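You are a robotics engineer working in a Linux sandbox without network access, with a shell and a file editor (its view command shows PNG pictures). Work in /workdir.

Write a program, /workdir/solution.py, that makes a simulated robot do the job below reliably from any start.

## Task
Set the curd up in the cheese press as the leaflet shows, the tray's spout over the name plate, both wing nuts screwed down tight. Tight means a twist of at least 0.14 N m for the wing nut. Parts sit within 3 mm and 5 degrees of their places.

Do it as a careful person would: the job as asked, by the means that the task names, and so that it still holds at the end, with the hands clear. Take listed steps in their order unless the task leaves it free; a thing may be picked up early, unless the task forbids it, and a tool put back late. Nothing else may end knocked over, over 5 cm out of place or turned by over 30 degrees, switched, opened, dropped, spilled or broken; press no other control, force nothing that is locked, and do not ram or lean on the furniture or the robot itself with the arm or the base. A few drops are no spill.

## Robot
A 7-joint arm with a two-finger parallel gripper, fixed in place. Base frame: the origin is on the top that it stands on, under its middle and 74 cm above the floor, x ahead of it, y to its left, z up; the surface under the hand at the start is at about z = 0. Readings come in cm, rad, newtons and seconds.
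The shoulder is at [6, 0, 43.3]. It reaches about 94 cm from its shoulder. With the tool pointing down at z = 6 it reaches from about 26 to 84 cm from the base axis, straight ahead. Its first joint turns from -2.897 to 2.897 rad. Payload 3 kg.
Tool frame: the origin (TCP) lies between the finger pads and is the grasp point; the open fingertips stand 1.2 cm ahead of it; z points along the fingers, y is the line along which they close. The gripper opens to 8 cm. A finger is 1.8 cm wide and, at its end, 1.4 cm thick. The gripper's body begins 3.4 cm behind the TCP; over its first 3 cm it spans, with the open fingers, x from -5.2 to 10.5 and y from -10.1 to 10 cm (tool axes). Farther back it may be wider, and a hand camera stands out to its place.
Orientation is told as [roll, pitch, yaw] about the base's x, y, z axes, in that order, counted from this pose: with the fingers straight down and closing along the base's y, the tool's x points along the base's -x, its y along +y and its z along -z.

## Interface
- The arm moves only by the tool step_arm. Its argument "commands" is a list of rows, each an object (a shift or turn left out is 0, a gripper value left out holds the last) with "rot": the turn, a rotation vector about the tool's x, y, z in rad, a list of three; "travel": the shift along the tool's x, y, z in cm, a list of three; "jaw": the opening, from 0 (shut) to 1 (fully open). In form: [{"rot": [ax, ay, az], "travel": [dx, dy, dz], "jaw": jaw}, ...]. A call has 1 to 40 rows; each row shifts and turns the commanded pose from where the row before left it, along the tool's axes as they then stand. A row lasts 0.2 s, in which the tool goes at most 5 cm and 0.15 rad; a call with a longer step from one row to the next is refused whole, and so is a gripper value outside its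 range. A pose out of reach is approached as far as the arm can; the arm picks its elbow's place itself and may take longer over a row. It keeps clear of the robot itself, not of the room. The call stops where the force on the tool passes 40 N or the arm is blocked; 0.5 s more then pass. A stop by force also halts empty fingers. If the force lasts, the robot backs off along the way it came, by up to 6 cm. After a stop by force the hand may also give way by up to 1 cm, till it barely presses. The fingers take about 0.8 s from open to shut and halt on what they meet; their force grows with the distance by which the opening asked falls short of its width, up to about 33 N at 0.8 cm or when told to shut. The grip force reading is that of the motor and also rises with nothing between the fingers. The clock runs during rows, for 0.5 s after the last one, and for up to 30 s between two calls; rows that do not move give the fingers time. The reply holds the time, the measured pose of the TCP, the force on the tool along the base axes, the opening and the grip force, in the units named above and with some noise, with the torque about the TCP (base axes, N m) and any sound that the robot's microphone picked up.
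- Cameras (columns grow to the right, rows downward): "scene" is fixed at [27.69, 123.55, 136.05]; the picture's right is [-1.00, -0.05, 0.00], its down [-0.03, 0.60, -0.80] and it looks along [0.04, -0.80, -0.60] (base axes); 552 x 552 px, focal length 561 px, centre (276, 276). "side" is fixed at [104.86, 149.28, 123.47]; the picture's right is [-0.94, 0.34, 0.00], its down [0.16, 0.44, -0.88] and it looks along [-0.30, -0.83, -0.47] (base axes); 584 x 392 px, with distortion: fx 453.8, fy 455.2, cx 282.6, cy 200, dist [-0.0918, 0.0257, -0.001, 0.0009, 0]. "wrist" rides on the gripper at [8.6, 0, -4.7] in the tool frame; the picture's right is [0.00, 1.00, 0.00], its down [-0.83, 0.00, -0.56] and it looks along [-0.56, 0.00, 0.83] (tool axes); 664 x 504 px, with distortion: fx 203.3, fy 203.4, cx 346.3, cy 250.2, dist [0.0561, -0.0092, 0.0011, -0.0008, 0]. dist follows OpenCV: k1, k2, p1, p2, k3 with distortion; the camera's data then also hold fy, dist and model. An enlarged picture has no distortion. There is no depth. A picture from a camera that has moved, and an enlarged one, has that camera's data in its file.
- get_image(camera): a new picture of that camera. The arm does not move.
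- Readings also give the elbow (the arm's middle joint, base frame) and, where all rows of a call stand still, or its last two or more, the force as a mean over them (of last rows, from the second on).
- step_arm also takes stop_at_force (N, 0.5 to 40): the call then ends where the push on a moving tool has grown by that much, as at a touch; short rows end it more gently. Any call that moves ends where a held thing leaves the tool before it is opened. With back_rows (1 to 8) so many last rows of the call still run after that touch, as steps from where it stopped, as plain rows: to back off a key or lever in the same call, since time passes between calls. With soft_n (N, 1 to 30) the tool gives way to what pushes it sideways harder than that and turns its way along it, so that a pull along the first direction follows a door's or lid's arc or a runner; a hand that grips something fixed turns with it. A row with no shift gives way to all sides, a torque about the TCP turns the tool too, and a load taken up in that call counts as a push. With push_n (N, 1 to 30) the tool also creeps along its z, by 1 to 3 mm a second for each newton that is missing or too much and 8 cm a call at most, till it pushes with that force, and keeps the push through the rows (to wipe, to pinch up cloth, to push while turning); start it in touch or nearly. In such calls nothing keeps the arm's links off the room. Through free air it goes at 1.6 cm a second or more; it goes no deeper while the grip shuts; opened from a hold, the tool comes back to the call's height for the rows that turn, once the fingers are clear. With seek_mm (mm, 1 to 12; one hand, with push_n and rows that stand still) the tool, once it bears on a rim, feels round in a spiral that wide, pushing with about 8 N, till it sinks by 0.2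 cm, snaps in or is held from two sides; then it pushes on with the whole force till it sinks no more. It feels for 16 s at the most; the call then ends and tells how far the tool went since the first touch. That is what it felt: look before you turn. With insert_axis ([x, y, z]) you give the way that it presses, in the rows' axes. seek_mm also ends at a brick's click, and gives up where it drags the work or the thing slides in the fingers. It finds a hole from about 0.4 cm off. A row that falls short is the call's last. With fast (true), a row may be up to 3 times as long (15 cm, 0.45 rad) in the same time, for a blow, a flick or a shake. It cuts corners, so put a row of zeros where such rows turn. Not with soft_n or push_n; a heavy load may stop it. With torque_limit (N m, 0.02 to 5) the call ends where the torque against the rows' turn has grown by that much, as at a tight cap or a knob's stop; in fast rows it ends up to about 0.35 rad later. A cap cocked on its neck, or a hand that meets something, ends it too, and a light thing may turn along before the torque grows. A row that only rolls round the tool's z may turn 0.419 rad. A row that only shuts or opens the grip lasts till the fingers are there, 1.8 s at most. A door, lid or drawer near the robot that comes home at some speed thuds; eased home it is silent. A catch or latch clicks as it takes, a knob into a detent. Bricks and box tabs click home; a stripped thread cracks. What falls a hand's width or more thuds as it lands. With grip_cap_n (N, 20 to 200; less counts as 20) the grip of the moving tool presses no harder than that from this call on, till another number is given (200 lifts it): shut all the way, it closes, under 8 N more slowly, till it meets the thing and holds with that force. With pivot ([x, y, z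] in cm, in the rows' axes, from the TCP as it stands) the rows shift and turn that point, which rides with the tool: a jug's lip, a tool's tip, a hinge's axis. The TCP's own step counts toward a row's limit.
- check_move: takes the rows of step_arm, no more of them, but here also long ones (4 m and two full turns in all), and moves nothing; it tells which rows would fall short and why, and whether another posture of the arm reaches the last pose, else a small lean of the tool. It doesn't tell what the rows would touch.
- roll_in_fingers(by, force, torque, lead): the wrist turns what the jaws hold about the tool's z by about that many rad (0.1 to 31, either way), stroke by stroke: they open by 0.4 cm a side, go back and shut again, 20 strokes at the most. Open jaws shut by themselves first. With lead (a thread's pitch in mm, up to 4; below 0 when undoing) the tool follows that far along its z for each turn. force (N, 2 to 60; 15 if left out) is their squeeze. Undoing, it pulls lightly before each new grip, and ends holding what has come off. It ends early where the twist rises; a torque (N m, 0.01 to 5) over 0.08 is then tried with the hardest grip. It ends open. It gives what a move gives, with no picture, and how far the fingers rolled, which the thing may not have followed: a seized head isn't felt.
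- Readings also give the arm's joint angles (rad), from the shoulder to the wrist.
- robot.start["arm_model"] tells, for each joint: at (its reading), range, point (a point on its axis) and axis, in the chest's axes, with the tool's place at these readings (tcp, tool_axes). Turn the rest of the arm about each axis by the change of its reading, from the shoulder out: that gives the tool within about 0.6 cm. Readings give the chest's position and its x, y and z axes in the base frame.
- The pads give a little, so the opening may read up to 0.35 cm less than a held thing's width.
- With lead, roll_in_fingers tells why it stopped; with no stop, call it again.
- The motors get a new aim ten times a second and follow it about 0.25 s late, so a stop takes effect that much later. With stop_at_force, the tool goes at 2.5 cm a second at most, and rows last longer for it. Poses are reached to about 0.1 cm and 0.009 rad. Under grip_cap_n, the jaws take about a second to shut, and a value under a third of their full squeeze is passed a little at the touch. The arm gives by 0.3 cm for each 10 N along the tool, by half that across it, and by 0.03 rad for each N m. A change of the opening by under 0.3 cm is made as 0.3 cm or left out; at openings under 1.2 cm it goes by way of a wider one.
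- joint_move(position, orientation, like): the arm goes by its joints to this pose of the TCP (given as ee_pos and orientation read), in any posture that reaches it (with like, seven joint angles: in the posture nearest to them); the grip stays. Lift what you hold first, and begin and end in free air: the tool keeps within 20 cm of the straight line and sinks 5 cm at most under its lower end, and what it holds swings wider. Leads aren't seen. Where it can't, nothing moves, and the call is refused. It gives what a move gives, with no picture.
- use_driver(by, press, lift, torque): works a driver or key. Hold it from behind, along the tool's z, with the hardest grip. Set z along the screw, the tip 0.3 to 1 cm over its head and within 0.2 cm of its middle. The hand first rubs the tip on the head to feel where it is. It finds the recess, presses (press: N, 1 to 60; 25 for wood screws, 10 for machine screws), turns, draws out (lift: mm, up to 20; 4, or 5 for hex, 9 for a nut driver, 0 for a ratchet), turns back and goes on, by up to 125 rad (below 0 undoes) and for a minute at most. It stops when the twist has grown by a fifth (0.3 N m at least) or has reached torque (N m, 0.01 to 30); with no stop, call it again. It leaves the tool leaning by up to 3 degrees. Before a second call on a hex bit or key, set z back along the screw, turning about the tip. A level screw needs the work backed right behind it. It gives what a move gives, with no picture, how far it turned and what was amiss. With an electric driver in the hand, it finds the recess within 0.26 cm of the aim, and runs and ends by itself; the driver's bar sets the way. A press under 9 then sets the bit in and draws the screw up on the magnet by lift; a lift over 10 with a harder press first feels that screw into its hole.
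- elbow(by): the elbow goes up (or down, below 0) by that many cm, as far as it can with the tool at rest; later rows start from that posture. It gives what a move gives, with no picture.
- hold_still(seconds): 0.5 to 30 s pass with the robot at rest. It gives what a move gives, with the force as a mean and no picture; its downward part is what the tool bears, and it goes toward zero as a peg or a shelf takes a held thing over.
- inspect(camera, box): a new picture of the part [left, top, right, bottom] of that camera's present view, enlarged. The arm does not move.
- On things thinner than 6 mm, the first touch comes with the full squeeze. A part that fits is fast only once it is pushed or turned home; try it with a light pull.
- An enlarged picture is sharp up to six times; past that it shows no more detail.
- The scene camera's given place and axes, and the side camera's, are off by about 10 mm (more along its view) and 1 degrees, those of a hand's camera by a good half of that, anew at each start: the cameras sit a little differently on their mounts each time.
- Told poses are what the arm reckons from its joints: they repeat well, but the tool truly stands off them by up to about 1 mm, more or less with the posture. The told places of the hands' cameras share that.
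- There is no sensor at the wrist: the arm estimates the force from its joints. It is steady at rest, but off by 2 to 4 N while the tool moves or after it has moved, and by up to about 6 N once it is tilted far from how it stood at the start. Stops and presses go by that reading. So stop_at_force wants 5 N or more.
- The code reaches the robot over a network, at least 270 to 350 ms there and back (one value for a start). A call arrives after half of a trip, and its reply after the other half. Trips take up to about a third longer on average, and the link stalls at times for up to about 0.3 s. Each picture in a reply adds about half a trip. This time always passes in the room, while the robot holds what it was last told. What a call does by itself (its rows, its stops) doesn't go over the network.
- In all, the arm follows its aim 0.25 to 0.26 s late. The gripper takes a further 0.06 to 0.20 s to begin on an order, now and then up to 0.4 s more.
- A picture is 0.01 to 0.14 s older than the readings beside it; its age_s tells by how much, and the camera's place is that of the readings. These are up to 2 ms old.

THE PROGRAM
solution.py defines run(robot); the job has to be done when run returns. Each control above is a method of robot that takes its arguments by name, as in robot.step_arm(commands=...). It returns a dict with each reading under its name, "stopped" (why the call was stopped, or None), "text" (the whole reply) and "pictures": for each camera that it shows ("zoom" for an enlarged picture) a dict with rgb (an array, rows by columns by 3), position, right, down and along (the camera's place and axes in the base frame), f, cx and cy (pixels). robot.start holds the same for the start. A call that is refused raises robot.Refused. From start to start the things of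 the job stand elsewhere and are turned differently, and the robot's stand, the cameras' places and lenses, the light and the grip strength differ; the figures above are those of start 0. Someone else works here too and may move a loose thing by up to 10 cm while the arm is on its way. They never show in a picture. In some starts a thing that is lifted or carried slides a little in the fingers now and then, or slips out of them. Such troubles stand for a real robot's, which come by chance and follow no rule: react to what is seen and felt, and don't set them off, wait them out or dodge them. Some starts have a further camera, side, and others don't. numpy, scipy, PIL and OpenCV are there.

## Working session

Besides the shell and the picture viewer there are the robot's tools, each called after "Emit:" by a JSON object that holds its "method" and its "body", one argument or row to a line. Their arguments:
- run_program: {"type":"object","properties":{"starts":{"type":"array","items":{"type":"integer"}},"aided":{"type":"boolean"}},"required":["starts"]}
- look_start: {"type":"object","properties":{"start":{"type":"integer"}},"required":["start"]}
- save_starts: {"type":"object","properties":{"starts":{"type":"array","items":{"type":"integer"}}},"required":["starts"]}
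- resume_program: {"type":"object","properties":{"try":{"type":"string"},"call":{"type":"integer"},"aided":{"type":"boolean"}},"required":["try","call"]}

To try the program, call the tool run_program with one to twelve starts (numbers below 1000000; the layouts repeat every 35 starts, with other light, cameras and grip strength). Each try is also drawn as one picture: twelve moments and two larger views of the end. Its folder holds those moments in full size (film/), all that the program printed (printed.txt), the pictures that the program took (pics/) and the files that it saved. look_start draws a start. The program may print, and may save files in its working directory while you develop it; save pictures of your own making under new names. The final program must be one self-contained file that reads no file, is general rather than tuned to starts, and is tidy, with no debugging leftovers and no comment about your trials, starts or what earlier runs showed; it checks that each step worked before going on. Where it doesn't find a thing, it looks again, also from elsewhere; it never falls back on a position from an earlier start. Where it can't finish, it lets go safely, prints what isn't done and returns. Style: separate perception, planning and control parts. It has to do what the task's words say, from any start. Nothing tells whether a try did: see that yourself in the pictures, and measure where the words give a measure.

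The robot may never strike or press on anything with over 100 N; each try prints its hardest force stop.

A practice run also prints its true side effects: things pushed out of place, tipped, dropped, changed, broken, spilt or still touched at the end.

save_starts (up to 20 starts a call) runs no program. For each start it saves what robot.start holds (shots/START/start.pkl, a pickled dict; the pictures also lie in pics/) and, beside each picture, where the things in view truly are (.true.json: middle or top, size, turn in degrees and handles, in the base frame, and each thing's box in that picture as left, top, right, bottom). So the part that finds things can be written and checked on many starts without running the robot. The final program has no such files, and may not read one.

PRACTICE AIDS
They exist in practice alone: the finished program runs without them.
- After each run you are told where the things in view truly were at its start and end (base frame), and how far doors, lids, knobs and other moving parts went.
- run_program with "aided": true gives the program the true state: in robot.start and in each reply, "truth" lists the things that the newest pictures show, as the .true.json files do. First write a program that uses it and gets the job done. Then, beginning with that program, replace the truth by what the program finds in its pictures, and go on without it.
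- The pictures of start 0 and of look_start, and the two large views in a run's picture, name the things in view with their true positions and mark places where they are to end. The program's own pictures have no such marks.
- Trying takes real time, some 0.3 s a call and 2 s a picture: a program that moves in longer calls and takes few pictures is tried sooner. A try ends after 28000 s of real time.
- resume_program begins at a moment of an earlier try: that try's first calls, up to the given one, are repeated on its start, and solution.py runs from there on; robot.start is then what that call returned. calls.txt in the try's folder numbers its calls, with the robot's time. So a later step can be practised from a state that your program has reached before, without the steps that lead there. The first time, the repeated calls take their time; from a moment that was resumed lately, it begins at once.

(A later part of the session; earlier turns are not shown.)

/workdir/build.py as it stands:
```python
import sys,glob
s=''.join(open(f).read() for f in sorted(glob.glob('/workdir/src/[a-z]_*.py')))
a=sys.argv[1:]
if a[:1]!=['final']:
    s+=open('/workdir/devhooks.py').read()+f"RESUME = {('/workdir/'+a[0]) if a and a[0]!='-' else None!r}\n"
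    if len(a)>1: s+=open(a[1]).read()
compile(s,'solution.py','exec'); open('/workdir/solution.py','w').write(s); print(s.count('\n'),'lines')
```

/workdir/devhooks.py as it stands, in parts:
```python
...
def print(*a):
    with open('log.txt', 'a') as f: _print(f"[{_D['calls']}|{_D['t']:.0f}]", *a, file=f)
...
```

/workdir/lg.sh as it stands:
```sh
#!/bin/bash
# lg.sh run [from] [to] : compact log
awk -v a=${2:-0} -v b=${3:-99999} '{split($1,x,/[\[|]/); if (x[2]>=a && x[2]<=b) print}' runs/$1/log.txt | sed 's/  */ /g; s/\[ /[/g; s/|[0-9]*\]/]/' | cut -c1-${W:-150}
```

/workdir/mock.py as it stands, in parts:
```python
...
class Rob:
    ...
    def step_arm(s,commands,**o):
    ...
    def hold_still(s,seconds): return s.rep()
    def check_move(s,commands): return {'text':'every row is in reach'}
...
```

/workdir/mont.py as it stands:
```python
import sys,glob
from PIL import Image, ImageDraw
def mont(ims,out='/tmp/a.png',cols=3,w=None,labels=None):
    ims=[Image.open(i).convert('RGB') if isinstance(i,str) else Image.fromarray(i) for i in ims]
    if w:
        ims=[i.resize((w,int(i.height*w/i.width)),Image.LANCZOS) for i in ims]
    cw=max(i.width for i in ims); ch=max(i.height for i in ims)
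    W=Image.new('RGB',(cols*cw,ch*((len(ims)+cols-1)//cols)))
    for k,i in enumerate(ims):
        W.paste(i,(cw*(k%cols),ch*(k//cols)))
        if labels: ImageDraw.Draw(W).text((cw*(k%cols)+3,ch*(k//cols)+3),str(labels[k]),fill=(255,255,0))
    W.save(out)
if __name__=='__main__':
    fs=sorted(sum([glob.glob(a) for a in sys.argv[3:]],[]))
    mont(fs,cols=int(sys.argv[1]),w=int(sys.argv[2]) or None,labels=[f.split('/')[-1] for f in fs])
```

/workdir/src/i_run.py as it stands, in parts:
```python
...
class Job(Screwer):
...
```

```bash
cd /workdir; for s in 61 63 66 67 68 69; do echo "== $s"; W=150 ./lg.sh 031_start$s | grep -i "setback\|stopped,\|SHORT\|Trace\|close\|Error" | uniq | cut -c1-130; done
```

```text
== 61
[49] Setback with the tray: the tray has gone from under the hand
[140] close True 5.8 5.1 4.3
[568] close False 3.875226487373337 1.51 26.8
[570] Setback with the wing nut: the fingers did not close on the wing nut as they should
[742] SHORT 2/11 at [29.11 -6.79 8.3 ] miss 0.1 q [-1.9 1.03 1.07 2.89 -1.91 1.1 2.06] > [-2.36 1.72 0.94 2.95 -2.27 1.77 2.07] go
[746] SHORT 4/13 at [29.29 -6.88 9.08] miss 0.1 q [-2.21 1.53 1.09 2.95 -2.07 1.62 1.75] > [-2.35 1.72 0.97 2.96 -2.24 1.78 2.07] 
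[750] SHORT 4/13 at [29.26 -6.96 9.19] miss 0.2 q [-2.24 1.55 1.09 2.95 -2.09 1.64 1.74] > [-2.35 1.72 0.98 2.95 -2.23 1.78 2.07] 
[752] Setback with the wing nut: the arm fell short of a pose
[756] SHORT 0/12 at [29.51 -6.72 10.43] miss 3.5 q [-2.24 1.55 1.09 2.95 -2.08 1.64 1.74] > [-2.24 1.55 1.09 2.95 -2.08 1.64 1.74]
[760] SHORT 0/12 at [29.51 -6.72 10.43] miss 3.5 q [-2.24 1.55 1.09 2.95 -2.08 1.64 1.74] > [-2.24 1.55 1.09 2.95 -2.08 1.64 1.74]
[764] SHORT 0/12 at [29.51 -6.72 10.43] miss 3.5 q [-2.24 1.55 1.09 2.95 -2.08 1.64 1.74] > [-2.24 1.55 1.09 2.95 -2.08 1.64 1.74]
[766] Setback with the wing nut: the arm fell short of a pose
[770] SHORT 0/13 at [29.51 -6.72 10.43] miss 3.5 q [-2.24 1.55 1.09 2.95 -2.08 1.64 1.74] > [-2.24 1.55 1.09 2.95 -2.08 1.64 1.74]
[774] SHORT 0/13 at [29.51 -6.72 10.43] miss 3.5 q [-2.24 1.55 1.09 2.95 -2.08 1.64 1.74] > [-2.24 1.55 1.09 2.95 -2.08 1.64 1.74]
[778] SHORT 0/13 at [29.51 -6.72 10.43] miss 3.5 q [-2.24 1.55 1.09 2.95 -2.08 1.64 1.74] > [-2.24 1.55 1.09 2.95 -2.08 1.64 1.74]
[780] Setback with the wing nut: the arm fell short of a pose
[784] SHORT 0/10 at [29.51 -6.72 10.43] miss 3.5 q [-2.24 1.55 1.09 2.95 -2.08 1.64 1.74] > [-2.24 1.55 1.09 2.95 -2.08 1.64 1.74]
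[788] SHORT 0/10 at [29.51 -6.72 10.43] miss 3.5 q [-2.24 1.55 1.09 2.95 -2.08 1.64 1.74] > [-2.24 1.55 1.09 2.95 -2.08 1.64 1.74]
[792] SHORT 0/10 at [29.51 -6.72 10.43] miss 3.5 q [-2.24 1.55 1.09 2.95 -2.08 1.64 1.74] > [-2.24 1.55 1.09 2.95 -2.08 1.64 1.74]
[794] Setback with the wing nut: the arm fell short of a pose
[798] SHORT 0/8 at [29.51 -6.72 10.42] miss 4.6 q [-2.24 1.55 1.09 2.95 -2.08 1.64 1.74] > [-2.24 1.55 1.09 2.95 -2.08 1.64 1.74] 
[802] SHORT 0/8 at [29.51 -6.73 10.42] miss 4.6 q [-2.24 1.55 1.09 2.95 -2.08 1.64 1.74] > [-2.24 1.55 1.09 2.95 -2.08 1.64 1.74] 
[806] SHORT 0/8 at [29.51 -6.72 10.42] miss 4.6 q [-2.24 1.55 1.09 2.95 -2.08 1.64 1.74] > [-2.24 1.55 1.09 2.95 -2.08 1.64 1.74] 
[808] Setback with the wing nut: the arm fell short of a pose
[812] SHORT 0/8 at [29.51 -6.72 10.42] miss 4.6 q [-2.24 1.55 1.09 2.95 -2.08 1.64 1.74] > [-2.24 1.55 1.09 2.95 -2.08 1.64 1.74] 
[816] SHORT 0/8 at [29.51 -6.72 10.42] miss 4.6 q [-2.24 1.55 1.09 2.95 -2.08 1.64 1.74] > [-2.24 1.55 1.09 2.95 -2.08 1.64 1.74] 
[820] SHORT 0/8 at [29.51 -6.73 10.42] miss 4.6 q [-2.24 1.55 1.09 2.95 -2.08 1.64 1.74] > [-2.24 1.55 1.09 2.95 -2.08 1.64 1.74] 
[822] Setback with the wing nut: the arm fell short of a pose
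[826] SHORT 2/9 at [32.75 -6.16 12.38] miss 0.2 q [-2.24 1.55 1.09 2.95 -2.08 1.64 1.74] > [-2.19 1.72 1.17 2.91 -2.04 1.78 1.52] 
[830] SHORT 1/9 at [31.86 -6.55 12.11] miss 0.9 q [-2.26 1.58 1.09 2.96 -2.1 1.67 1.72] > [-2.25 1.72 1.14 2.93 -2.08 1.78 1.55] g
[834] SHORT 1/9 at [31.17 -6.49 11.83] miss 0.1 q [-2.26 1.59 1.09 2.96 -2.1 1.69 1.72] > [-2.25 1.7 1.12 2.95 -2.09 1.77 1.59] go
[836] Setback with the wing nut: the arm fell short of a pose
[840] SHORT 0/12 at [29.69 -6.71 10.93] miss 3.5 q [-2.27 1.61 1.09 2.97 -2.12 1.71 1.71] > [-2.27 1.61 1.09 2.97 -2.12 1.71 1.71]
[844] SHORT 0/12 at [29.69 -6.71 10.93] miss 3.5 q [-2.27 1.61 1.09 2.97 -2.12 1.71 1.71] > [-2.27 1.61 1.09 2.97 -2.12 1.71 1.71]
[848] SHORT 0/12 at [29.69 -6.71 10.93] miss 3.5 q [-2.27 1.61 1.09 2.97 -2.12 1.71 1.71] > [-2.27 1.61 1.09 2.97 -2.12 1.71 1.71]
[850] Setback with the wing nut: the arm fell short of a pose
[854] SHORT 1/9 at [31.84 -6.59 12.2 ] miss 0.5 q [-2.27 1.61 1.09 2.97 -2.12 1.71 1.71] > [-2.25 1.71 1.14 2.94 -2.09 1.76 1.57] 
[858] SHORT 1/10 at [31.8 -6.5 12.18] miss 0.4 q [-2.27 1.62 1.09 2.97 -2.11 1.71 1.71] > [-2.25 1.71 1.13 2.94 -2.09 1.77 1.58] g
[862] SHORT 1/9 at [31.88 -6.6 12.25] miss 0.4 q [-2.28 1.61 1.09 2.97 -2.12 1.7 1.71] > [-2.25 1.71 1.13 2.95 -2.1 1.77 1.58] goa
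[864] Setback with the wing nut: the arm fell short of a pose
[864] Stopped, as the wing nut gave too many setbacks. Not done: seat a wing nut, tighten a wing nut, tighten a wing nut.
== 63
[94] close True 5.8 5.04 4.5
[222] Setback with the block: the block has gone from under the hand
[271] Setback with the block: the block has gone from under the hand
[316] Setback with the block: the block has gone from under the hand
[372] Setback with the block: the block has gone from under the hand
[420] Setback with the block: the block has gone from under the hand
[466] Setback with the block: the block has gone from under the hand
[523] Setback with the block: the block has gone from under the hand
[567] Setback with the block: the block has gone from under the hand
[611] Setback with the block: the block has gone from under the hand
[611] Stopped, as the block gave too many setbacks. Not done: seat a block, seat a crossbar, seat a spring, seat a spring, seat a 
== 66
[89] close True 5.8 5.04 5.1
[203] Setback with the block: the block is not where it was noted
[232] Setback with the block: the block is not where it was noted
[285] Setback with the block: the block was not lifted
[625] SHORT 3/12 at [31.8 20.47 18.68] miss 0.2 q [0.92 0.63 0.04 2.5 2.47 -0.2 0.05] > [0.71 0.4 0.1 2.31 2.85 -0.57 -0.51] goal 
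[630] SHORT 6/12 at [28.29 19.03 21.19] miss 0.2 q [0.69 0.41 0.24 2.57 2.56 -0.36 -0.09] > [0.59 0.27 0.26 2.45 2.84 -0.57 -0.9 ]
[635] SHORT 2/11 at [29.26 19.25 20.95] miss 0.3 q [0.67 0.26 0.17 2.45 2.85 -0.57 -0.5 ] > [0.61 0.28 0.23 2.42 2.84 -0.57 -0.7 ]
[637] Setback with the wing nut: the arm fell short of a pose
[640] SHORT 1/13 at [29. 19.08 21.08] miss 0.4 q [0.65 0.26 0.18 2.45 2.85 -0.58 -0.5 ] > [0.7 0.27 0.14 2.43 2.85 -0.57 -0.66] go
[645] SHORT 1/13 at [28.96 19.05 21.06] miss 0.4 q [0.71 0.26 0.11 2.45 2.88 -0.57 -0.54] > [0.68 0.28 0.16 2.43 2.86 -0.57 -0.68]
[650] SHORT 1/13 at [28.94 19.03 21.35] miss 0.5 q [0.69 0.24 0.13 2.46 2.88 -0.57 -0.54] > [0.66 0.26 0.18 2.44 2.86 -0.57 -0.69]
[652] Setback with the wing nut: the arm fell short of a pose
[655] SHORT 1/12 at [28.93 18.99 21.51] miss 0.4 q [0.69 0.24 0.14 2.46 2.86 -0.57 -0.53] > [0.66 0.26 0.19 2.44 2.85 -0.57 -0.67]
[660] SHORT 1/12 at [29.02 18.88 21.66] miss 0.4 q [0.67 0.23 0.15 2.47 2.87 -0.57 -0.54] > [0.65 0.25 0.2 2.44 2.84 -0.57 -0.66] 
[665] SHORT 1/12 at [29. 18.99 21.69] miss 0.4 q [0.65 0.23 0.17 2.47 2.87 -0.57 -0.55] > [0.62 0.25 0.22 2.44 2.85 -0.57 -0.69] g
[667] Setback with the wing nut: the arm fell short of a pose
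[670] SHORT 2/10 at [29.69 21.13 21.57] miss 0.7 q [0.64 0.22 0.18 2.47 2.87 -0.58 -0.55] > [0.69 0.27 0.18 2.39 2.85 -0.57 -0.78]
[675] SHORT 3/10 at [29.83 21.66 21.39] miss 0.3 q [0.65 0.22 0.17 2.48 2.87 -0.57 -0.56] > [0.67 0.29 0.2 2.38 2.85 -0.57 -0.83] 
[680] SHORT 2/10 at [29.54 21.02 21.65] miss 0.6 q [0.68 0.22 0.14 2.48 2.88 -0.57 -0.56] > [0.64 0.27 0.23 2.4 2.83 -0.57 -0.76] 
[682] Setback with the wing nut: the arm fell short of a pose
[685] SHORT 2/12 at [29.72 21.71 21.32] miss 0.8 q [0.65 0.22 0.17 2.48 2.86 -0.57 -0.56] > [0.72 0.29 0.16 2.38 2.86 -0.57 -0.78]
[690] SHORT 2/12 at [29.47 20.83 21.67] miss 0.2 q [0.69 0.21 0.14 2.48 2.88 -0.57 -0.57] > [0.67 0.27 0.2 2.4 2.84 -0.57 -0.72] g
[695] SHORT 2/12 at [29.54 20.83 21.79] miss 0.2 q [0.67 0.21 0.15 2.48 2.87 -0.57 -0.56] > [0.66 0.27 0.21 2.4 2.83 -0.57 -0.7 ] 
[697] Setback with the wing nut: the arm fell short of a pose
[700] SHORT 2/11 at [29.26 19.78 22.1 ] miss 0.5 q [0.64 0.2 0.17 2.48 2.87 -0.57 -0.58] > [0.6 0.24 0.25 2.43 2.85 -0.58 -0.81] g
[704] SHORT 2/11 at [29.16 19.67 22.22] miss 0.5 q [0.63 0.18 0.19 2.5 2.86 -0.57 -0.57] > [0.58 0.23 0.26 2.44 2.85 -0.57 -0.81] 
[708] SHORT 3/11 at [29.38 20.03 22.55] miss 0.3 q [0.61 0.18 0.21 2.5 2.86 -0.58 -0.58] > [0.56 0.23 0.29 2.43 2.84 -0.58 -0.85] 
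[710] Setback with the wing nut: the arm fell short of a pose
[712] SHORT 3/11 at [29.61 20.95 22.46] miss 0.2 q [0.59 0.17 0.23 2.5 2.85 -0.58 -0.57] > [0.65 0.24 0.22 2.41 2.86 -0.57 -0.88] 
[716] SHORT 3/11 at [29.69 21.58 22.31] miss 0.6 q [0.67 0.17 0.15 2.5 2.88 -0.57 -0.6 ] > [0.63 0.25 0.25 2.4 2.83 -0.57 -0.9 ] g
[720] SHORT 3/11 at [29.66 21.55 22.45] miss 0.6 q [0.65 0.17 0.18 2.5 2.87 -0.57 -0.59] > [0.66 0.24 0.22 2.4 2.86 -0.57 -0.93] g
[722] Setback with the wing nut: the arm fell short of a pose
[724] SHORT 2/9 at [29.55 21.26 22.22] miss 1.0 q [0.68 0.17 0.14 2.51 2.88 -0.57 -0.6 ] > [0.7 0.25 0.19 2.4 2.83 -0.57 -0.65] go
[728] SHORT 2/9 at [29.49 21.27 22.28] miss 0.9 q [0.66 0.16 0.16 2.51 2.88 -0.57 -0.6 ] > [0.68 0.25 0.21 2.4 2.83 -0.58 -0.66] g
[731] SHORT 1/9 at [29.35 20.55 22.5 ] miss 1.2 q [0.64 0.15 0.18 2.51 2.87 -0.57 -0.6 ] > [0.66 0.23 0.22 2.43 2.83 -0.57 -0.64] 
[733] Setback with the wing nut: the arm fell short of a pose
[734] SHORT 1/10 at [29.21 20.31 22.9 ] miss 1.1 q [0.62 0.14 0.2 2.52 2.87 -0.57 -0.61] > [0.62 0.21 0.25 2.44 2.84 -0.57 -0.69] 
[737] SHORT 2/10 at [29.8 22.43 22.33] miss 1.1 q [0.59 0.14 0.22 2.52 2.88 -0.57 -0.61] > [0.73 0.26 0.16 2.38 2.86 -0.57 -0.81] 
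[740] SHORT 2/10 at [29.76 22.41 22.54] miss 1.1 q [0.61 0.13 0.21 2.52 2.88 -0.57 -0.62] > [0.7 0.25 0.2 2.39 2.85 -0.57 -0.79] g
[742] Setback with the wing nut: the arm fell short of a pose
[742] Stopped, as the wing nut gave too many setbacks. Not done: seat a wing nut, seat a wing nut, tighten a wing nut, tighten a w
[743] SHORT 3/13 at [29.39 20.74 22.99] miss 0.5 q [0.59 0.14 0.22 2.52 2.88 -0.56 -0.63] > [0.56 0.22 0.31 2.43 2.83 -0.57 -0.94]
[746] SHORT 5/13 at [29.89 22.36 22.53] miss 0.2 q [0.56 0.13 0.25 2.53 2.88 -0.57 -0.63] > [0.62 0.25 0.25 2.38 2.87 -0.57 -1.13]
[750] SHORT 4/12 at [29.99 22.87 22.56] miss 0.6 q [0.57 0.15 0.25 2.5 2.88 -0.57 -0.74] > [0.63 0.26 0.26 2.37 2.85 -0.57 -1.17] 
== 67
[62] Setback with the tray: the part has slipped from the fingers
[107] Setback with the tray: the tray has gone from under the hand
[155] Setback with the tray: the tray was not lifted
[212] Setback with the tray: the fingers met something on their way to the tray
[296] close True 5.8 5.15 4.0
[541] SHORT 1/7 at [25.19 21.93 14.03] miss 0.1 q [1.05 0.75 -0.35 2.28 -2.51 -0.5 -0.41] > [0.95 0.55 -0.2 2.3 -2.86 -0.57 -0.04]
[545] SHORT 0/5 at [24.65 21.47 14.59] miss 2.6 q [0.95 0.54 -0.2 2.33 -2.85 -0.57 -0.07] > [0.95 0.53 -0.2 2.33 -2.85 -0.57 -0.07
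[549] SHORT 0/5 at [24.57 21.4 14.72] miss 2.5 q [0.95 0.53 -0.2 2.33 -2.85 -0.57 -0.07] > [0.95 0.52 -0.21 2.34 -2.85 -0.57 -0.07
[551] Setback with the spring: the arm fell short of a pose
[553] SHORT 0/9 at [24.47 21.4 14.88] miss 3.5 q [0.95 0.53 -0.21 2.34 -2.85 -0.57 -0.07] > [0.96 0.52 -0.21 2.34 -2.85 -0.57 -0.0
[557] SHORT 0/9 at [24.37 21.29 15.1 ] miss 3.4 q [0.96 0.52 -0.21 2.34 -2.85 -0.58 -0.06] > [0.96 0.51 -0.21 2.35 -2.85 -0.57 -0.
[561] SHORT 0/9 at [24.27 21.23 15.38] miss 3.3 q [0.96 0.5 -0.21 2.36 -2.85 -0.57 -0.06] > [0.96 0.5 -0.21 2.35 -2.86 -0.58 -0.06
[563] Setback with the spring: the arm fell short of a pose
[565] SHORT 0/9 at [24.02 21.11 16.42] miss 2.7 q [0.97 0.46 -0.22 2.38 -2.86 -0.57 -0.05] > [0.98 0.45 -0.23 2.38 -2.87 -0.57 -0.
[569] SHORT 0/9 at [23.99 21.05 16.44] miss 2.7 q [0.96 0.46 -0.22 2.38 -2.86 -0.57 -0.07] > [0.96 0.45 -0.22 2.39 -2.86 -0.57 -0.
[573] SHORT 0/9 at [23.99 21.06 16.71] miss 2.5 q [0.96 0.45 -0.22 2.39 -2.86 -0.58 -0.07] > [0.97 0.44 -0.22 2.39 -2.86 -0.57 -0.
[575] Setback with the spring: the arm fell short of a pose
[577] SHORT 0/9 at [23.83 21.07 16.97] miss 2.5 q [0.97 0.44 -0.22 2.4 -2.86 -0.57 -0.06] > [0.98 0.43 -0.22 2.4 -2.86 -0.57 -0.06
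[581] SHORT 0/9 at [23.78 21.02 17.07] miss 2.4 q [0.97 0.43 -0.22 2.4 -2.86 -0.57 -0.06] > [0.98 0.42 -0.23 2.4 -2.86 -0.57 -0.05
[585] SHORT 0/9 at [23.67 20.96 17.25] miss 2.3 q [0.98 0.43 -0.23 2.4 -2.86 -0.58 -0.05] > [0.98 0.42 -0.23 2.41 -2.87 -0.57 -0.0
[587] Setback with the spring: the arm fell short of a pose
[589] SHORT 0/11 at [23.62 20.91 17.42] miss 1.8 q [0.98 0.41 -0.23 2.42 -2.87 -0.57 -0.05] > [0.98 0.41 -0.23 2.41 -2.87 -0.57 -0
[593] SHORT 0/11 at [23.53 20.92 18. ] miss 1.2 q [0.98 0.39 -0.23 2.43 -2.86 -0.57 -0.06] > [0.98 0.39 -0.23 2.43 -2.87 -0.58 -0.
[597] SHORT 2/11 at [24.35 24.32 18.03] miss 0.2 q [1.03 0.37 -0.28 2.44 -2.84 -0.57 -0.08] > [1.06 0.41 -0.25 2.36 -2.85 -0.57 0.
[599] Setback with the spring: the arm fell short of a pose
[601] SHORT 1/8 at [23.68 22.33 18.27] miss 1.0 q [0.97 0.36 -0.22 2.45 -2.88 -0.57 -0.04] > [1. 0.38 -0.22 2.41 -2.86 -0.57 0.02]
[605] SHORT 1/8 at [23.64 22.34 18.55] miss 0.9 q [0.97 0.35 -0.22 2.45 -2.88 -0.57 -0.04] > [1. 0.37 -0.23 2.41 -2.86 -0.58 0.02]
[609] SHORT 1/8 at [23.5 22.13 18.87] miss 1.1 q [0.98 0.33 -0.23 2.47 -2.88 -0.56 -0.04] > [1. 0.35 -0.23 2.42 -2.86 -0.57 0.02] 
[611] Setback with the spring: the arm fell short of a pose
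[613] SHORT 2/11 at [23.77 23.71 19.08] miss 0.6 q [0.98 0.31 -0.23 2.48 -2.88 -0.57 -0.03] > [1.1 0.36 -0.29 2.4 -2.84 -0.57 0.26
[617] SHORT 2/11 at [23.76 23.68 19.33] miss 0.6 q [0.99 0.3 -0.24 2.48 -2.88 -0.57 -0.02] > [1.1 0.35 -0.29 2.41 -2.84 -0.57 0.26
[621] SHORT 2/11 at [23.65 23.73 19.23] miss 0.6 q [0.99 0.3 -0.24 2.48 -2.87 -0.57 -0.02] > [1.11 0.35 -0.3 2.4 -2.84 -0.57 0.27]
[623] Setback with the spring: the arm fell short of a pose
[625] SHORT 2/12 at [23.33 22.73 19.63] miss 0.2 q [0.99 0.3 -0.24 2.48 -2.87 -0.57 -0.01] > [1.08 0.33 -0.29 2.44 -2.85 -0.57 0.2
[629] SHORT 2/12 at [23.46 23.22 19.26] miss 0.6 q [1. 0.3 -0.25 2.49 -2.87 -0.56 0. ] > [1.11 0.35 -0.31 2.42 -2.84 -0.57 0.29] g
[633] SHORT 2/12 at [23.23 22.6 19.57] miss 0.2 q [1.01 0.29 -0.25 2.48 -2.87 -0.57 0.01] > [1.09 0.33 -0.3 2.44 -2.84 -0.57 0.24]
[634] SHORT 0/3 at [23.04 22.02 19.65] miss 0.5 q [1.09 0.33 -0.3 2.44 -2.84 -0.57 0.24] > [1.07 0.32 -0.29 2.45 -2.85 -0.57 0.18]
[635] Setback with the spring: the arm fell short of a pose
[637] SHORT 3/13 at [24.13 26.64 19.2 ] miss 0.3 q [1.08 0.31 -0.29 2.45 -2.86 -0.58 0.19] > [1.13 0.38 -0.27 2.33 -2.84 -0.57 0.5
[641] SHORT 2/13 at [23.89 25.88 19.38] miss 0.8 q [1.05 0.3 -0.26 2.46 -2.88 -0.57 0.21] > [1.16 0.36 -0.32 2.36 -2.83 -0.57 0.49
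[645] SHORT 2/12 at [23.95 25.95 19.64] miss 0.7 q [1.06 0.3 -0.27 2.46 -2.88 -0.57 0.22] > [1.17 0.36 -0.32 2.36 -2.83 -0.57 0.5 
[647] Setback with the spring: the arm fell short of a pose
[647] Stopped, as the spring gave too many setbacks. Not done: seat a spring, seat a washer, seat a washer, seat a wing nut, seat 
[649] SHORT 1/8 at [23.81 25.55 19.54] miss 0.9 q [1.07 0.3 -0.27 2.46 -2.88 -0.57 0.23] > [1.07 0.35 -0.23 2.37 -2.86 -0.57 0.39]
[653] SHORT 1/8 at [23.77 25.42 19.8 ] miss 0.9 q [1.08 0.29 -0.29 2.47 -2.88 -0.57 0.23] > [1.13 0.35 -0.3 2.38 -2.83 -0.58 0.37]
[657] SHORT 1/8 at [23.72 25.42 19.9 ] miss 1.0 q [1.08 0.28 -0.29 2.48 -2.87 -0.57 0.23] > [1.13 0.34 -0.3 2.38 -2.83 -0.58 0.37]
== 68
[106] close True 5.8 4.26 13.1
[114] Setback with the curd: the part has slipped from the fingers
[165] close True 5.8 4.86 6.3
[194] close False 5.8 4.91 0.1
[196] Setback with the curd: the fingers did not close on the curd as they should
[242] close True 5.8 4.76 6.9
[589] Setback with the washer: the washer was not lifted
== 69
[90] close True 5.8 4.67 3.7
[93] Setback with the curd: the part has slipped from the fingers
[134] Setback with the curd: the curd has gone from under the hand
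[177] close True 5.8 4.9 4.7
[560] SHORT 1/9 at [33.87 8.38 11.55] miss 0.9 q [0.73 0.74 -0.62 2.48 -1.92 -0.43 2. ] > [0.98 0.71 -0.87 2.52 -1.98 -0.57 2.08] 
[564] SHORT 0/8 at [34.03 8.26 12.05] miss 3.3 q [0.98 0.7 -0.88 2.52 -1.99 -0.57 2.08] > [0.99 0.69 -0.89 2.53 -2. -0.57 2.08] go
[568] SHORT 0/8 at [33.96 8.2 12.46] miss 3.3 q [0.99 0.68 -0.9 2.54 -2. -0.57 2.08] > [1. 0.68 -0.91 2.53 -2.01 -0.58 2.09] goal 
[570] Setback with the wing nut: the arm fell short of a pose
[572] SHORT 0/8 at [33.84 8.08 13.53] miss 2.8 q [1.01 0.65 -0.93 2.56 -2.02 -0.57 2.08] > [1.02 0.64 -0.94 2.56 -2.03 -0.56 2.08]
[576] SHORT 0/8 at [33.83 7.97 13.94] miss 2.6 q [1.01 0.63 -0.94 2.57 -2.03 -0.57 2.07] > [1.02 0.63 -0.95 2.56 -2.04 -0.58 2.08]
[580] SHORT 0/8 at [33.61 7.86 14.89] miss 3.5 q [1.05 0.6 -0.98 2.58 -2.06 -0.57 2.09] > [1.04 0.59 -0.98 2.59 -2.05 -0.56 2.07] 
[582] Setback with the wing nut: the arm fell short of a pose
[584] SHORT 0/8 at [33.7 7.76 14.9 ] miss 3.5 q [1.05 0.61 -0.98 2.58 -2.06 -0.57 2.08] > [1.06 0.59 -0.99 2.58 -2.06 -0.56 2.08] 
[588] SHORT 0/8 at [33.62 7.77 15.2 ] miss 3.1 q [1.05 0.59 -0.99 2.59 -2.06 -0.57 2.08] > [1.06 0.59 -1. 2.58 -2.07 -0.57 2.09] g
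[592] SHORT 0/8 at [33.51 7.64 16.15] miss 2.8 q [1.08 0.55 -1.03 2.61 -2.08 -0.56 2.08] > [1.09 0.55 -1.04 2.61 -2.09 -0.56 2.09]
[594] Setback with the wing nut: the arm fell short of a pose
[596] SHORT 0/8 at [33.43 7.44 17.09] miss 2.2 q [1.13 0.53 -1.09 2.62 -2.1 -0.57 2.09] > [1.13 0.52 -1.1 2.63 -2.09 -0.56 2.07] g
[600] SHORT 0/8 at [33.41 7.45 17.07] miss 2.1 q [1.13 0.54 -1.09 2.62 -2.09 -0.57 2.08] > [1.14 0.53 -1.1 2.63 -2.1 -0.56 2.08] g
[604] SHORT 0/8 at [33.31 7.34 17.32] miss 2.0 q [1.14 0.53 -1.1 2.63 -2.11 -0.57 2.09] > [1.15 0.52 -1.11 2.63 -2.11 -0.56 2.09] 
[606] Setback with the wing nut: the arm fell short of a pose
[608] SHORT 0/8 at [33.22 7.29 17.39] miss 2.1 q [1.15 0.53 -1.11 2.63 -2.11 -0.57 2.09] > [1.14 0.51 -1.11 2.63 -2.11 -0.56 2.07]
[612] SHORT 0/8 at [33.16 7.2 17.37] miss 2.1 q [1.15 0.52 -1.11 2.64 -2.11 -0.56 2.07] > [1.15 0.52 -1.12 2.63 -2.11 -0.56 2.08] 
[616] SHORT 0/14 at [33.08 7.13 17.9 ] miss 3.5 q [1.18 0.52 -1.15 2.64 -2.12 -0.57 2.09] > [1.19 0.5 -1.16 2.65 -2.12 -0.56 2.09]
[618] Setback with the wing nut: the arm fell short of a pose
[620] SHORT 0/8 at [33.11 7.07 18.03] miss 3.4 q [1.17 0.51 -1.15 2.64 -2.12 -0.57 2.08] > [1.18 0.5 -1.16 2.65 -2.12 -0.57 2.08] 
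[624] SHORT 0/8 at [33.01 7.05 18.17] miss 3.2 q [1.18 0.51 -1.16 2.65 -2.13 -0.58 2.08] > [1.19 0.5 -1.17 2.65 -2.13 -0.57 2.08] 
[628] SHORT 0/8 at [32.98 6.99 18.44] miss 2.8 q [1.18 0.49 -1.17 2.65 -2.13 -0.57 2.07] > [1.19 0.48 -1.18 2.65 -2.14 -0.56 2.08]
[630] Setback with the wing nut: the arm fell short of a pose
[632] SHORT 0/8 at [32.94 6.9 18.74] miss 2.5 q [1.19 0.48 -1.19 2.66 -2.14 -0.57 2.07] > [1.2 0.48 -1.2 2.65 -2.15 -0.58 2.08] go
[636] SHORT 0/8 at [32.84 6.78 19.09] miss 2.1 q [1.21 0.46 -1.21 2.66 -2.15 -0.56 2.08] > [1.22 0.46 -1.22 2.66 -2.16 -0.57 2.08]
[640] SHORT 0/8 at [32.95 6.74 19.13] miss 2.0 q [1.22 0.46 -1.22 2.66 -2.16 -0.57 2.08] > [1.2 0.46 -1.22 2.66 -2.16 -0.57 2.07] 
[642] Setback with the wing nut: the arm fell short of a pose
[644] SHORT 0/14 at [32.89 6.74 19.53] miss 1.6 q [1.24 0.45 -1.24 2.67 -2.17 -0.56 2.08] > [1.24 0.45 -1.25 2.67 -2.18 -0.57 2.09
[648] SHORT 0/8 at [32.83 6.61 20.17] miss 0.9 q [1.29 0.45 -1.3 2.68 -2.17 -0.57 2.08] > [1.3 0.45 -1.31 2.68 -2.18 -0.58 2.09] g
[652] SHORT 0/8 at [32.75 6.61 20.51] miss 0.6 q [1.31 0.43 -1.32 2.68 -2.18 -0.57 2.08] > [1.32 0.42 -1.33 2.68 -2.19 -0.57 2.08]
[654] Setback with the wing nut: the arm fell short of a pose
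[656] SHORT 0/9 at [32.83 6.53 20.56] miss 0.5 q [1.31 0.42 -1.33 2.69 -2.19 -0.56 2.07] > [1.31 0.43 -1.34 2.68 -2.19 -0.57 2.08]
[660] SHORT 1/9 at [35.15 7.53 20.83] miss 0.2 q [1.34 0.41 -1.37 2.69 -2.2 -0.56 2.09] > [1.23 0.41 -1.22 2.59 -2.26 -0.57 2.09] 
[664] SHORT 1/9 at [35.84 7.89 20.94] miss 0.8 q [1.38 0.42 -1.41 2.69 -2.2 -0.58 2.08] > [1.21 0.41 -1.19 2.57 -2.27 -0.57 2.07] 
[666] Setback with the wing nut: the arm fell short of a pose
[666] Stopped, as the wing nut gave too many setbacks. Not done: seat a wing nut, seat a wing nut, tighten a wing nut, tighten a w
[668] SHORT 3/11 at [39.15 9.51 21.03] miss 1.0 q [1.39 0.4 -1.42 2.7 -2.2 -0.56 2.09] > [0.99 0.4 -0.9 2.4 -2.46 -0.57 2.09] goal
[672] SHORT 3/11 at [39.25 9.44 21.39] miss 1.0 q [1.42 0.4 -1.46 2.71 -2.2 -0.57 2.07] > [1.02 0.4 -0.94 2.41 -2.45 -0.58 2.07] g
[676] SHORT 3/11 at [39.2 9.42 21.7 ] miss 0.9 q [1.44 0.4 -1.48 2.7 -2.22 -0.57 2.09] > [1.04 0.38 -0.96 2.42 -2.45 -0.57 2.07] g
```

```bash
cd /workdir; W=160 ./lg.sh 031_start68 88 270 | cut -c1-160 | grep -v SURVEY; echo; W=160 ./lg.sh 031_start69 72 200 | grep -v SURVEY; echo; W=160 ./lg.sh 031_start63 205 275| grep -v SURVEY; ls runs/031_start63/ov_02[0-7]* runs/031_start68/ov_01* runs/031_start69/ov_00[89]*
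```

```text
[94] exam curd at [-33.08 -0.07 3.59] axis [-0. -0. 1.] [0.86, 0.8]
[94] plan seat=True 0.5+0.4 tilt 15>15 lean 0 grip [-0.08 0. 3.89] w 5.8 cpu 1
[106] STOP row 2: the held thing left the tool [80.22, 32.25, 5.18] [-0.3, -0.7, -1.3]
[106] close True 5.8 4.26 13.1
[109] hand 0.52 d [0.5 -0.02 0.8 ] rot [0.1 4.6 -0.3] w 4.99
[111] SOUND ['heard: thud']
[114] Setback with the curd: the part has slipped from the fingers
[123] press [56.92 8.89 -0.02] -134.94 0.67
[131] seat check curd: 0.03 off [-0.02 -0.17 0.03] tilt 0.5 ok
[157] exam curd at [-15.67 -1.71 3.66] axis [-0.94 0.34 -0.02] [0.61, 0.63]
[157] plan seat=False 1.7+0.2 tilt 31>60 lean 0 grip [0.26 0. 3.75] w 5.8 cpu 2
[165] STOP row 2: the held thing left the tool [67.98, 21.75, 3.9] [-0.1, 0.0, -0.3]
[165] close True 5.8 4.86 6.3
[168] hand 0.50 d [-0.02 0. -0.05] rot [0.1 0.9 -0.1] w 4.86
[173] hand 0.58 d [0.39 0.01 0.36] rot [-0. 23.7 -0.7] w 4.86
[184] exam curd at [-24.02 -0.15 3.59] axis [-0. 0. 1.] [0.62, 0.58]
[184] plan seat=True 0.1+0.3 tilt 0>0 lean 0 grip [0. 0. 3.3] w 5.8 cpu 0
[194] STOP row 2: the held thing left the tool [73.82, 26.09, 4.46] [-1.1, -0.2, 0.4]
[194] close False 5.8 4.91 0.1
[196] Setback with the curd: the fingers did not close on the curd as they should
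[206] press [56.95 8.82 -0.02] -134.95 0.63
[233] exam curd at [-24.31 0.05 3.37] axis [-0.04 -0.11 0.99] [0.64, 0.63]
[233] plan seat=True 0.1+0.3 tilt 6>0 lean 0 grip [0. 0. 3.3] w 5.8 cpu 0
[242] STOP row 2: the held thing left the tool [74.09, 25.97, 4.4] [0.1, -1.2, -1.6]
[242] close True 5.8 4.76 6.9
[243] STOP row 2: the held thing left the tool [73.98, 26.05, 5.13] [-0.7, -2.1, -2.7]
[246] hand 0.61 d [0.05 0.01 0.05] rot [-0.7 -2.2 -0. ] w 4.91
[250] hand 0.63 d [0.05 0. 0.01] rot [-0.1 0. -0. ] w 4.91
[250] seat shift [0.02 0.08 0. ]
[256] lower True [-0.01 0.05 0.06] drop 0.0 F [-0.4 -0.8 1. ]
[265] seat check curd: 0.50 off [-0.08 0.1 0.02] tilt 1.5 ok
[265] STEP mould 0 cpu 56

[74] seat check tray: 0.79 off [0.01 0.02 -0.06] tilt 0.1 ok
[74] STEP curd 0 cpu 22
[81] exam curd at [-32.92 4.72 3.56] axis [-0. -0. 1.] [0.79, 0.8]
[81] plan seat=True 0.3+0.4 tilt 15>15 lean 0 grip [-0.08 0. 3.89] w 5.8 cpu 1
[90] STOP row 4: the held thing left the tool [76.5, 35.79, 5.15] [0.4, -1.5, 4.2]
[90] close True 5.8 4.67 3.7
[93] Setback with the curd: the part has slipped from the fingers
[101] press [49.97 15.94 -0.01] -135.0 0.58
[129] exam curd at [-32.86 4.64 3.6 ] axis [-0. -0. 1.] [0.59, 0.59]
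[129] plan seat=True 0.3+0.4 tilt 15>15 lean 0 grip [-0.08 0. 3.89] w 5.8 cpu 1
[134] Setback with the curd: the curd has gone from under the hand
[142] press [49.93 15.9 -0.02] -135.03 0.63
[169] exam curd at [-28.33 1.22 3.6 ] axis [-0. -0. 1.] [0.57, 0.6]
[169] plan seat=True 0.1+0.2 tilt 0>0 lean 0 grip [0. 0. 3.3] w 5.8 cpu 0
[177] STOP row 2: the held thing left the tool [70.85, 35.06, 4.6] [-2.4, -0.7, 3.5]
[177] close True 5.8 4.9 4.7
[180] hand 0.66 d [-0.17 0. 0.13] rot [-1.1 1.8 -0.3] w 4.9
[183] hand 0.55 d [-0.02 -0.02 0.01] rot [0.4 -0.3 -0.2] w 4.9
[183] seat shift [-0. -0.01 0. ]
[189] STOP row 7: F [50.11, 15.92, 7.5] [1.5, 0.6, 2.0]
[189] lower True [-0.04 0. -0.01] drop 0.0 F [1.5 0.6 2. ]
[198] seat check curd: 0.59 off [-0.24 0.01 0.09] tilt 0.4 ok
[198] STEP mould 0 cpu 53

[212] exam block at [30.36 17.15 1.86] axis [-0.14 0.99 -0.02] [0.79, 0.94]
[212] plan seat=True 0.7+0.8 tilt 31>60 lean 0 grip [0.26 0. 2.05] w 3.8 cpu 0
[222] Setback with the block: the block has gone from under the hand
[231] press [33.99 36.45 -0. ] -89.85 0.63
[261] exam block at [30.32 17.11 1.86] axis [-0.14 0.99 0.01] [0.88, 0.95]
[261] plan seat=True 0.7+0.8 tilt 30>60 lean 0 grip [0.26 0. 2.05] w 3.8 cpu 0
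[271] Setback with the block: the block has gone from under the hand
runs/031_start63/ov_0202_7_seated.jpg
runs/031_start63/ov_0212_8_exam.jpg
runs/031_start63/ov_0261_9_exam.jpg
runs/031_start68/ov_0109_6_hand.jpg
runs/031_start68/ov_0131_7_seated.jpg
runs/031_start68/ov_0157_8_exam.jpg
runs/031_start68/ov_0168_9_hand.jpg
runs/031_start68/ov_0173_0_hand.jpg
runs/031_start68/ov_0184_1_exam.jpg
runs/031_start69/ov_0081_5_exam.jpg
```

```bash
cd /workdir; for r in runs/0[123]*_start*; do [ -f $r/log.txt ] && awk '/STEP curd/{p=1} /STEP mould/{p=0} p' $r/log.txt | grep "close\|left the tool" | head -2 | sed 's/.*close/close/; s/.*STOP \(row .\).*/\1!/' | tr '\n' ' ' | sed "s|^|$(basename $r | sed s/_start/:/) |; s/close True 5.8//; s/$/; /"; done; echo; sed -n 100,110p runs/031_start68/calls.txt;  sed -n 86,92p runs/031_start69/calls.txt; sed -n 86,91p runs/031_start66/calls.txt; ls runs/031_start68/pics | head -40 | tr '\n' ' '; ls x_* ; ls runs | head -30 | tr '\n' ' '
```

```text
012:0 row 2! row 1! ; 012:2 close on the curd as they should row 2! ; 012:5 row 2! row 2! ; 012:7 row 2! row 2! ; 018:36 row 4!  4.93 6.2 ; 018:37 row 4!  4.93 4.9 ; 018:38 row 4! row 2! ; 018:40 row 4!  4.92 5.0 ; 018:41 row 4! row 2! ; 018:42 row 4! row 2! ; 018:44 row 4!  5.12 3.6 ; 026:43 row 2!  4.87 7.4 ; 026:45  5.13 4.3 ; 026:46  5.04 4.8 ; 026:47  5.05 4.0 ; 026:49  5.07 5.3 ; 026:50  5.1 3.8 ; 026:53  5.05 5.1 ; 028:54  5.11 4.6 ; 028:55  5.06 4.7 ; 028:56  5.12 3.6 ; 028:57  5.03 4.1 ; 028:58 row 4!  4.79 7.7 ; 028:59  5.07 4.5 ; 028:60 row 4!  5.04 2.9 ; 028:83  5.02 4.9 ; 028:86 row 4! close False 5.8 4.98 1.6 ; 028:87 close True 5.7895636162626465 5.04 5.4  5.04 4.5 ; 031:61  5.1 4.3 ; 031:62  5.11 3.9 ; 031:63  5.04 4.5 ; 031:64  5.04 4.7 ; 031:65  5.05 4.4 ; 031:66  5.04 5.1 ;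 031:67  5.15 4.0 ; 031:68 row 2!  4.26 13.1 ; 031:69 row 4!  4.67 3.7 ; 031:89 row 2!  4.88 6.9 ; 
100 181.2 s inspect
101 182.6 s step_arm
102 183.6 s step_arm
103 184.6 s step_arm
104 187.2 s step_arm
105 189.0 s step_arm
106 190.3 s step_arm
107 192.5 s step_arm
108 193.9 s step_arm
109 194.2 s inspect
110 198.2 s step_arm
86 155.5 s inspect
87 156.9 s step_arm
88 159.6 s step_arm
89 161.5 s step_arm
90 163.2 s step_arm
91 165.3 s step_arm
92 167.3 s step_arm
86 153.6 s step_arm
87 156.4 s step_arm
88 158.2 s step_arm
89 160.1 s step_arm
90 161.6 s step_arm
91 163.2 s step_arm
000_scene.json 000_scene.png 000_side.json 000_side.png 000_wrist.json 000_wrist.png 002_wrist.json 002_wrist.png 004_zoom.json 004_zoom.png 005_zoom.json 005_zoom.png 007_zoom.json 007_zoom.png 008_zoom.json 008_zoom.png 014_zoom.json 014_zoom.png 021_zoom.json 021_zoom.png 029_zoom.json 029_zoom.png 033_zoom.json 033_zoom.png 036_zoom.json 036_zoom.png 044_zoom.json 044_zoom.png 048_zoom.json 048_zoom.png 052_zoom.json 052_zoom.png 057_zoom.json 057_zoom.png 061_zoom.json 061_zoom.png 066_zoom.json 066_zoom.png 074_zoom.json 074_zoom.png x_a.py
x_c.py
x_curd.py
x_e.py
x_r.py
x_screw.py
003_start4 004_start4 005_start4 006_start0 007_start0 008_start0 008_start14 008_start17 008_start3 009_start1 009_start12 009_start13 009_start15 009_start16 009_start17 009_start2 009_start20 009_start29 009_start32 009_start7 009_start9 010_start0 010_start6 011_start0 011_start2 011_start3 011_start5 011_start7 011_start9 012_start0 
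```

```bash
cd /workdir; cat x_curd.py; python3 mont.py 3 500 runs/031_start68/ov_0094* runs/031_start68/ov_0109_6_hand.jpg runs/031_start69/ov_0129* runs/031_start63/ov_0212_8_exam.jpg runs/031_start63/pics/222_zoom.png runs/031_start63/pics/271_zoom.png; ls runs/031_start63/pics/22*
```

```text
@_wrap(Arm, 'set_jaws')
def _(old, s, w):
    if abs(w - 5.3) < 0.01:
        w = (5.4, 5.15, 0)[int(abs(s.robot.start['ee_pos'][0]) * 100) % 3]
        for t in (5.7, 5.55, 5.4, 5.15):
            if t > w: old(s, t); print('   curd ask', t, s.width, _D['gf']); old(s, 6.4)
        old(s, w); print('   curd FINAL ask', w, s.width, _D['gf'])
    else: old(s, w)ls: cannot access 'runs/031_start63/pics/22*': No such file or directory
```

View /tmp/a.png

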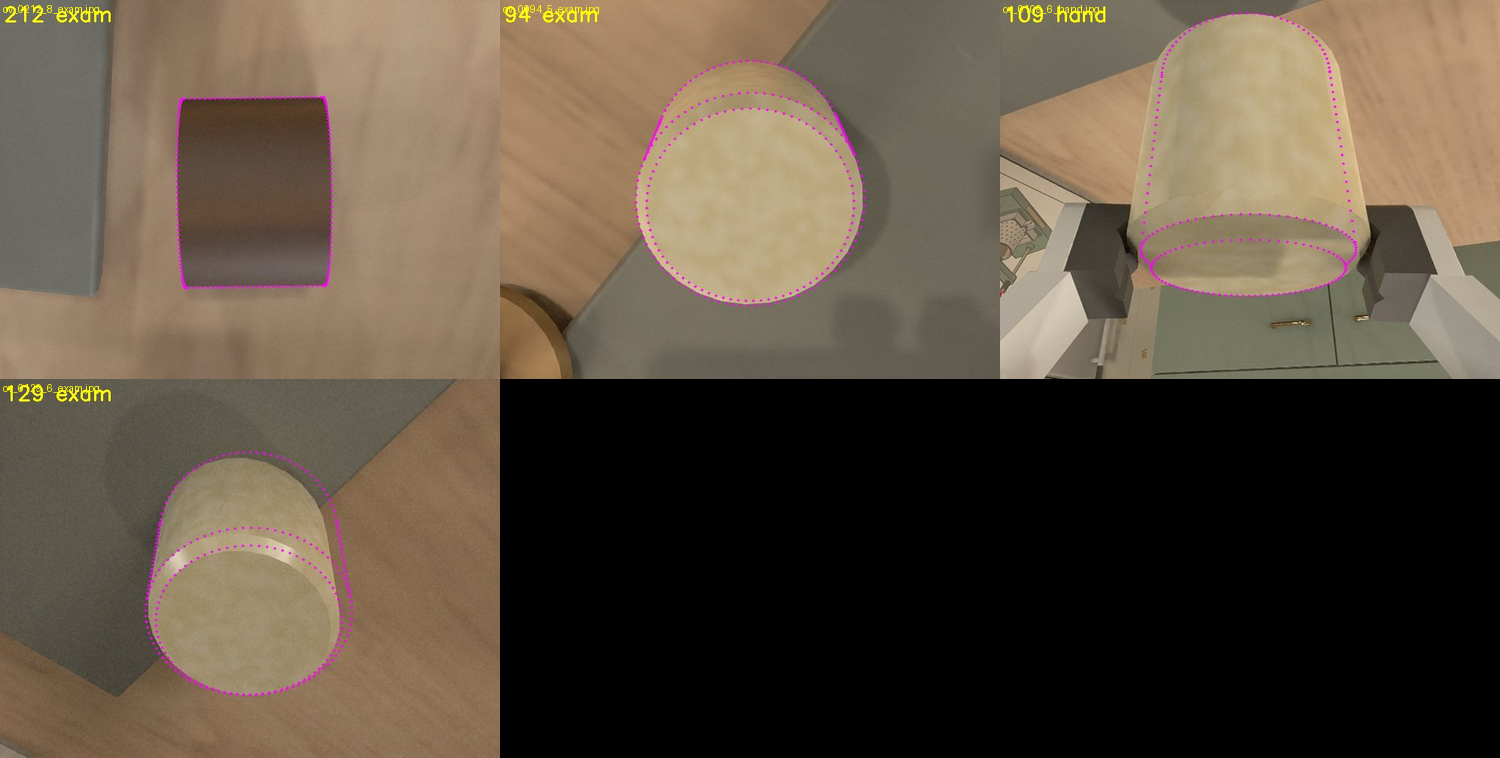

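```bash
cd /workdir; cp runs/031_start68/exam_94.pkl runs/031_start68/state_105.pkl; cat > x_a.py <<'E'
def _run(s):
    r = s.arm.robot.r
    def show(tag, a): return f"{a.get('time')}:{a.get('width')}/{a.get('gripper_force')}" + ('!' if a.get('stopped') else '')
    for ask in (5.5, 5.35, 5.2, 5.1, 4.95):
        out = [show('', r.step_arm(commands=[{'jaw': ask / 8, 'travel': [0, 0, 0.001]}]))]
        for _ in range(4): out.append(show('', r.hold_still(seconds=0.5)))
        print(ask, *out)
        r.step_arm(commands=[{'jaw': 7.1 / 8}, {}])
    print(r.check_move(commands=[{}]).keys())
Job.run = _run
Job.withdraw = lambda s: None
E
python3 build.py runs/031_start68/state_105.pkl x_a.py
```

```text
2966 lines
```

Emit:
{"method": "resume_program", "body": {
  "try": "031_start68",
  "call": 105
}}

```text
start 68: the program ran to its end; ended at 228 s after 31 calls; force stops 0; side effects: none; picture: runs/032_start68/film.png
truly, at the start (base frame, cm): whey tray middle [72.5, 20.5, 2.3], turned 55.0 degrees; drained curd middle [80.3, 32.3, 3.6], turned -150.0 degrees; cheese mould middle [55.8, 32.0, 4.5], turned 142.0 degrees; follower disc middle [73.7, 42.6, 2.4], turned 130.0 degrees; pressure block middle [44.6, -18.9, 2.6], turned 73.0 degrees; press crossbar middle [41.7, 17.4, 1.9], turned -134.0 degrees; press spring middle [64.1, -6.1, 1.4], turned 173.0 degrees; thick washer middle [45.6, -3.9, 2.3], turned -135.0 degrees; press spring middle [43.7, -0.6, 2.6], turned -158.0 degrees; thick washer middle [40.7, -8.8, 2.3], turned -135.0 degrees; wing nut middle [37.6, -11.4, 2.1], turned -42.0 degrees; wing nut middle [32.5, -3.5, 2.3], turned -135.0 degrees; yellow t-shirt middle [64.5, -21.4, 3.2], its own corners (two of the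 hem, then the upper outer ends) [[60.1, -17.3, 0.2], [64.2, -20.7, 0.1], [59.8, -30.9, 0.1], [66.5, -12.4, 0.1]], the middle of its top edge [69.8, -28.0, 0.3], 19% lying open; folded green t-shirt middle [40.7, -43.5, 3.1], turned 46.0 degrees; folded blue t-shirt middle [39.7, -43.1, 1.0], turned 44.0 degrees; cheese press bed middle [56.9, 8.8, 9.7], turned -135.0 degrees
truly, at the end (base frame, cm): whey tray middle [56.1, 9.6, 4.8], turned -135.0 degrees; drained curd middle [80.3, 32.3, 3.6], turned -154.0 degrees; cheese mould middle [55.8, 32.0, 4.5], turned 142.0 degrees; follower disc middle [73.7, 42.6, 2.4], turned 130.0 degrees; pressure block middle [44.6, -18.9, 2.6], turned 73.0 degrees; press crossbar middle [41.7, 17.4, 1.9], turned -134.0 degrees; press spring middle [43.7, -0.6, 2.6], turned -158.0 degrees; wing nut middle [37.8, -11.6, 2.0], turned -42.0 degrees; cheese press leaflet middle [93.9, 7.9, 13.3], turned -132.0 degrees; cheese press bed middle [56.9, 8.8, 9.7], turned -135.0 degrees; grey dairy board middle [55.5, 10.3, 1.3], turned -135.0 degrees
```

```bash
cd /workdir; W=300 ./lg.sh 032_start68
```

```text
[105] 5.5 190.2:5.38/1.7! 191.4:5.38/1.7 192.7:5.38/2.4 194.0:5.38/2.1 195.3:5.38/1.8
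[105] 5.35 197.9:5.2/3.3! 199.2:5.2/3.1 200.5:5.2/2.9 201.8:5.2/3.4 203.1:5.2/3.3
[105] 5.2 205.8:5.07/4.6! 207.0:5.07/4.3 208.3:5.07/4.8 209.6:5.07/4.2 210.9:5.07/3.4
[105] 5.1 213.7:4.99/4.8! 215.0:4.99/5.0 216.3:4.99/4.4 217.6:4.99/5.4 218.9:4.99/4.7
[105] 4.95 221.6:4.81/7.0! 222.8:4.81/6.5 224.1:4.81/6.6 225.4:4.81/7.0 226.7:4.81/6.9
[105] dict_keys(['stopped', 'text', 'every row is in reach', 'pictures'])
[105] The press is set up, and both wing nuts are tight.
[105] END cpu 1
```

```bash
cd /workdir; cat > x_a.py <<'E'
def _run(s):
    r = s.arm.robot.r
    def show(a): return f"{a.get('width')}/{a.get('gripper_force')}" + ('!' + a['stopped'].split('row ')[1][0] if a.get('stopped') else '')
    J = lambda w, **k: {'jaw': w / 8, **k}
    T = dict(travel=[0, 0, 0.001])
    for name, frm, rows in (('only+3', 7.1, [J(5.4), {}, {}, {}]), ('only', 7.1, [J(5.4)]), ('trav', 7.1, [J(5.4, **T)]), ('trav near', 6.1, [J(5.4, **T)]), ('only near', 6.1, [J(5.4)]), ('only+3 near', 6.1, [J(5.4), {}, {}, {}]), ('free', 8, [J(6.4, **T)]), ('free only', 8, [J(6.4)])):
        out = []
        for _ in range(7):
            a0 = r.step_arm(commands=[J(frm), {}])
            a = r.step_arm(commands=rows); b = r.hold_still(seconds=0.5)
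            out.append(f"{a['time'] - a0['time']:.1f}s {show(a)}>{show(b)}")
        print(name, a0['width'], ' | '.join(out))
    r.step_arm(commands=[J(7.1), {}])
Job.run = _run
Job.withdraw = lambda s: None
E
python3 build.py runs/031_start68/state_105.pkl x_a.py
```

```text
2970 lines
```

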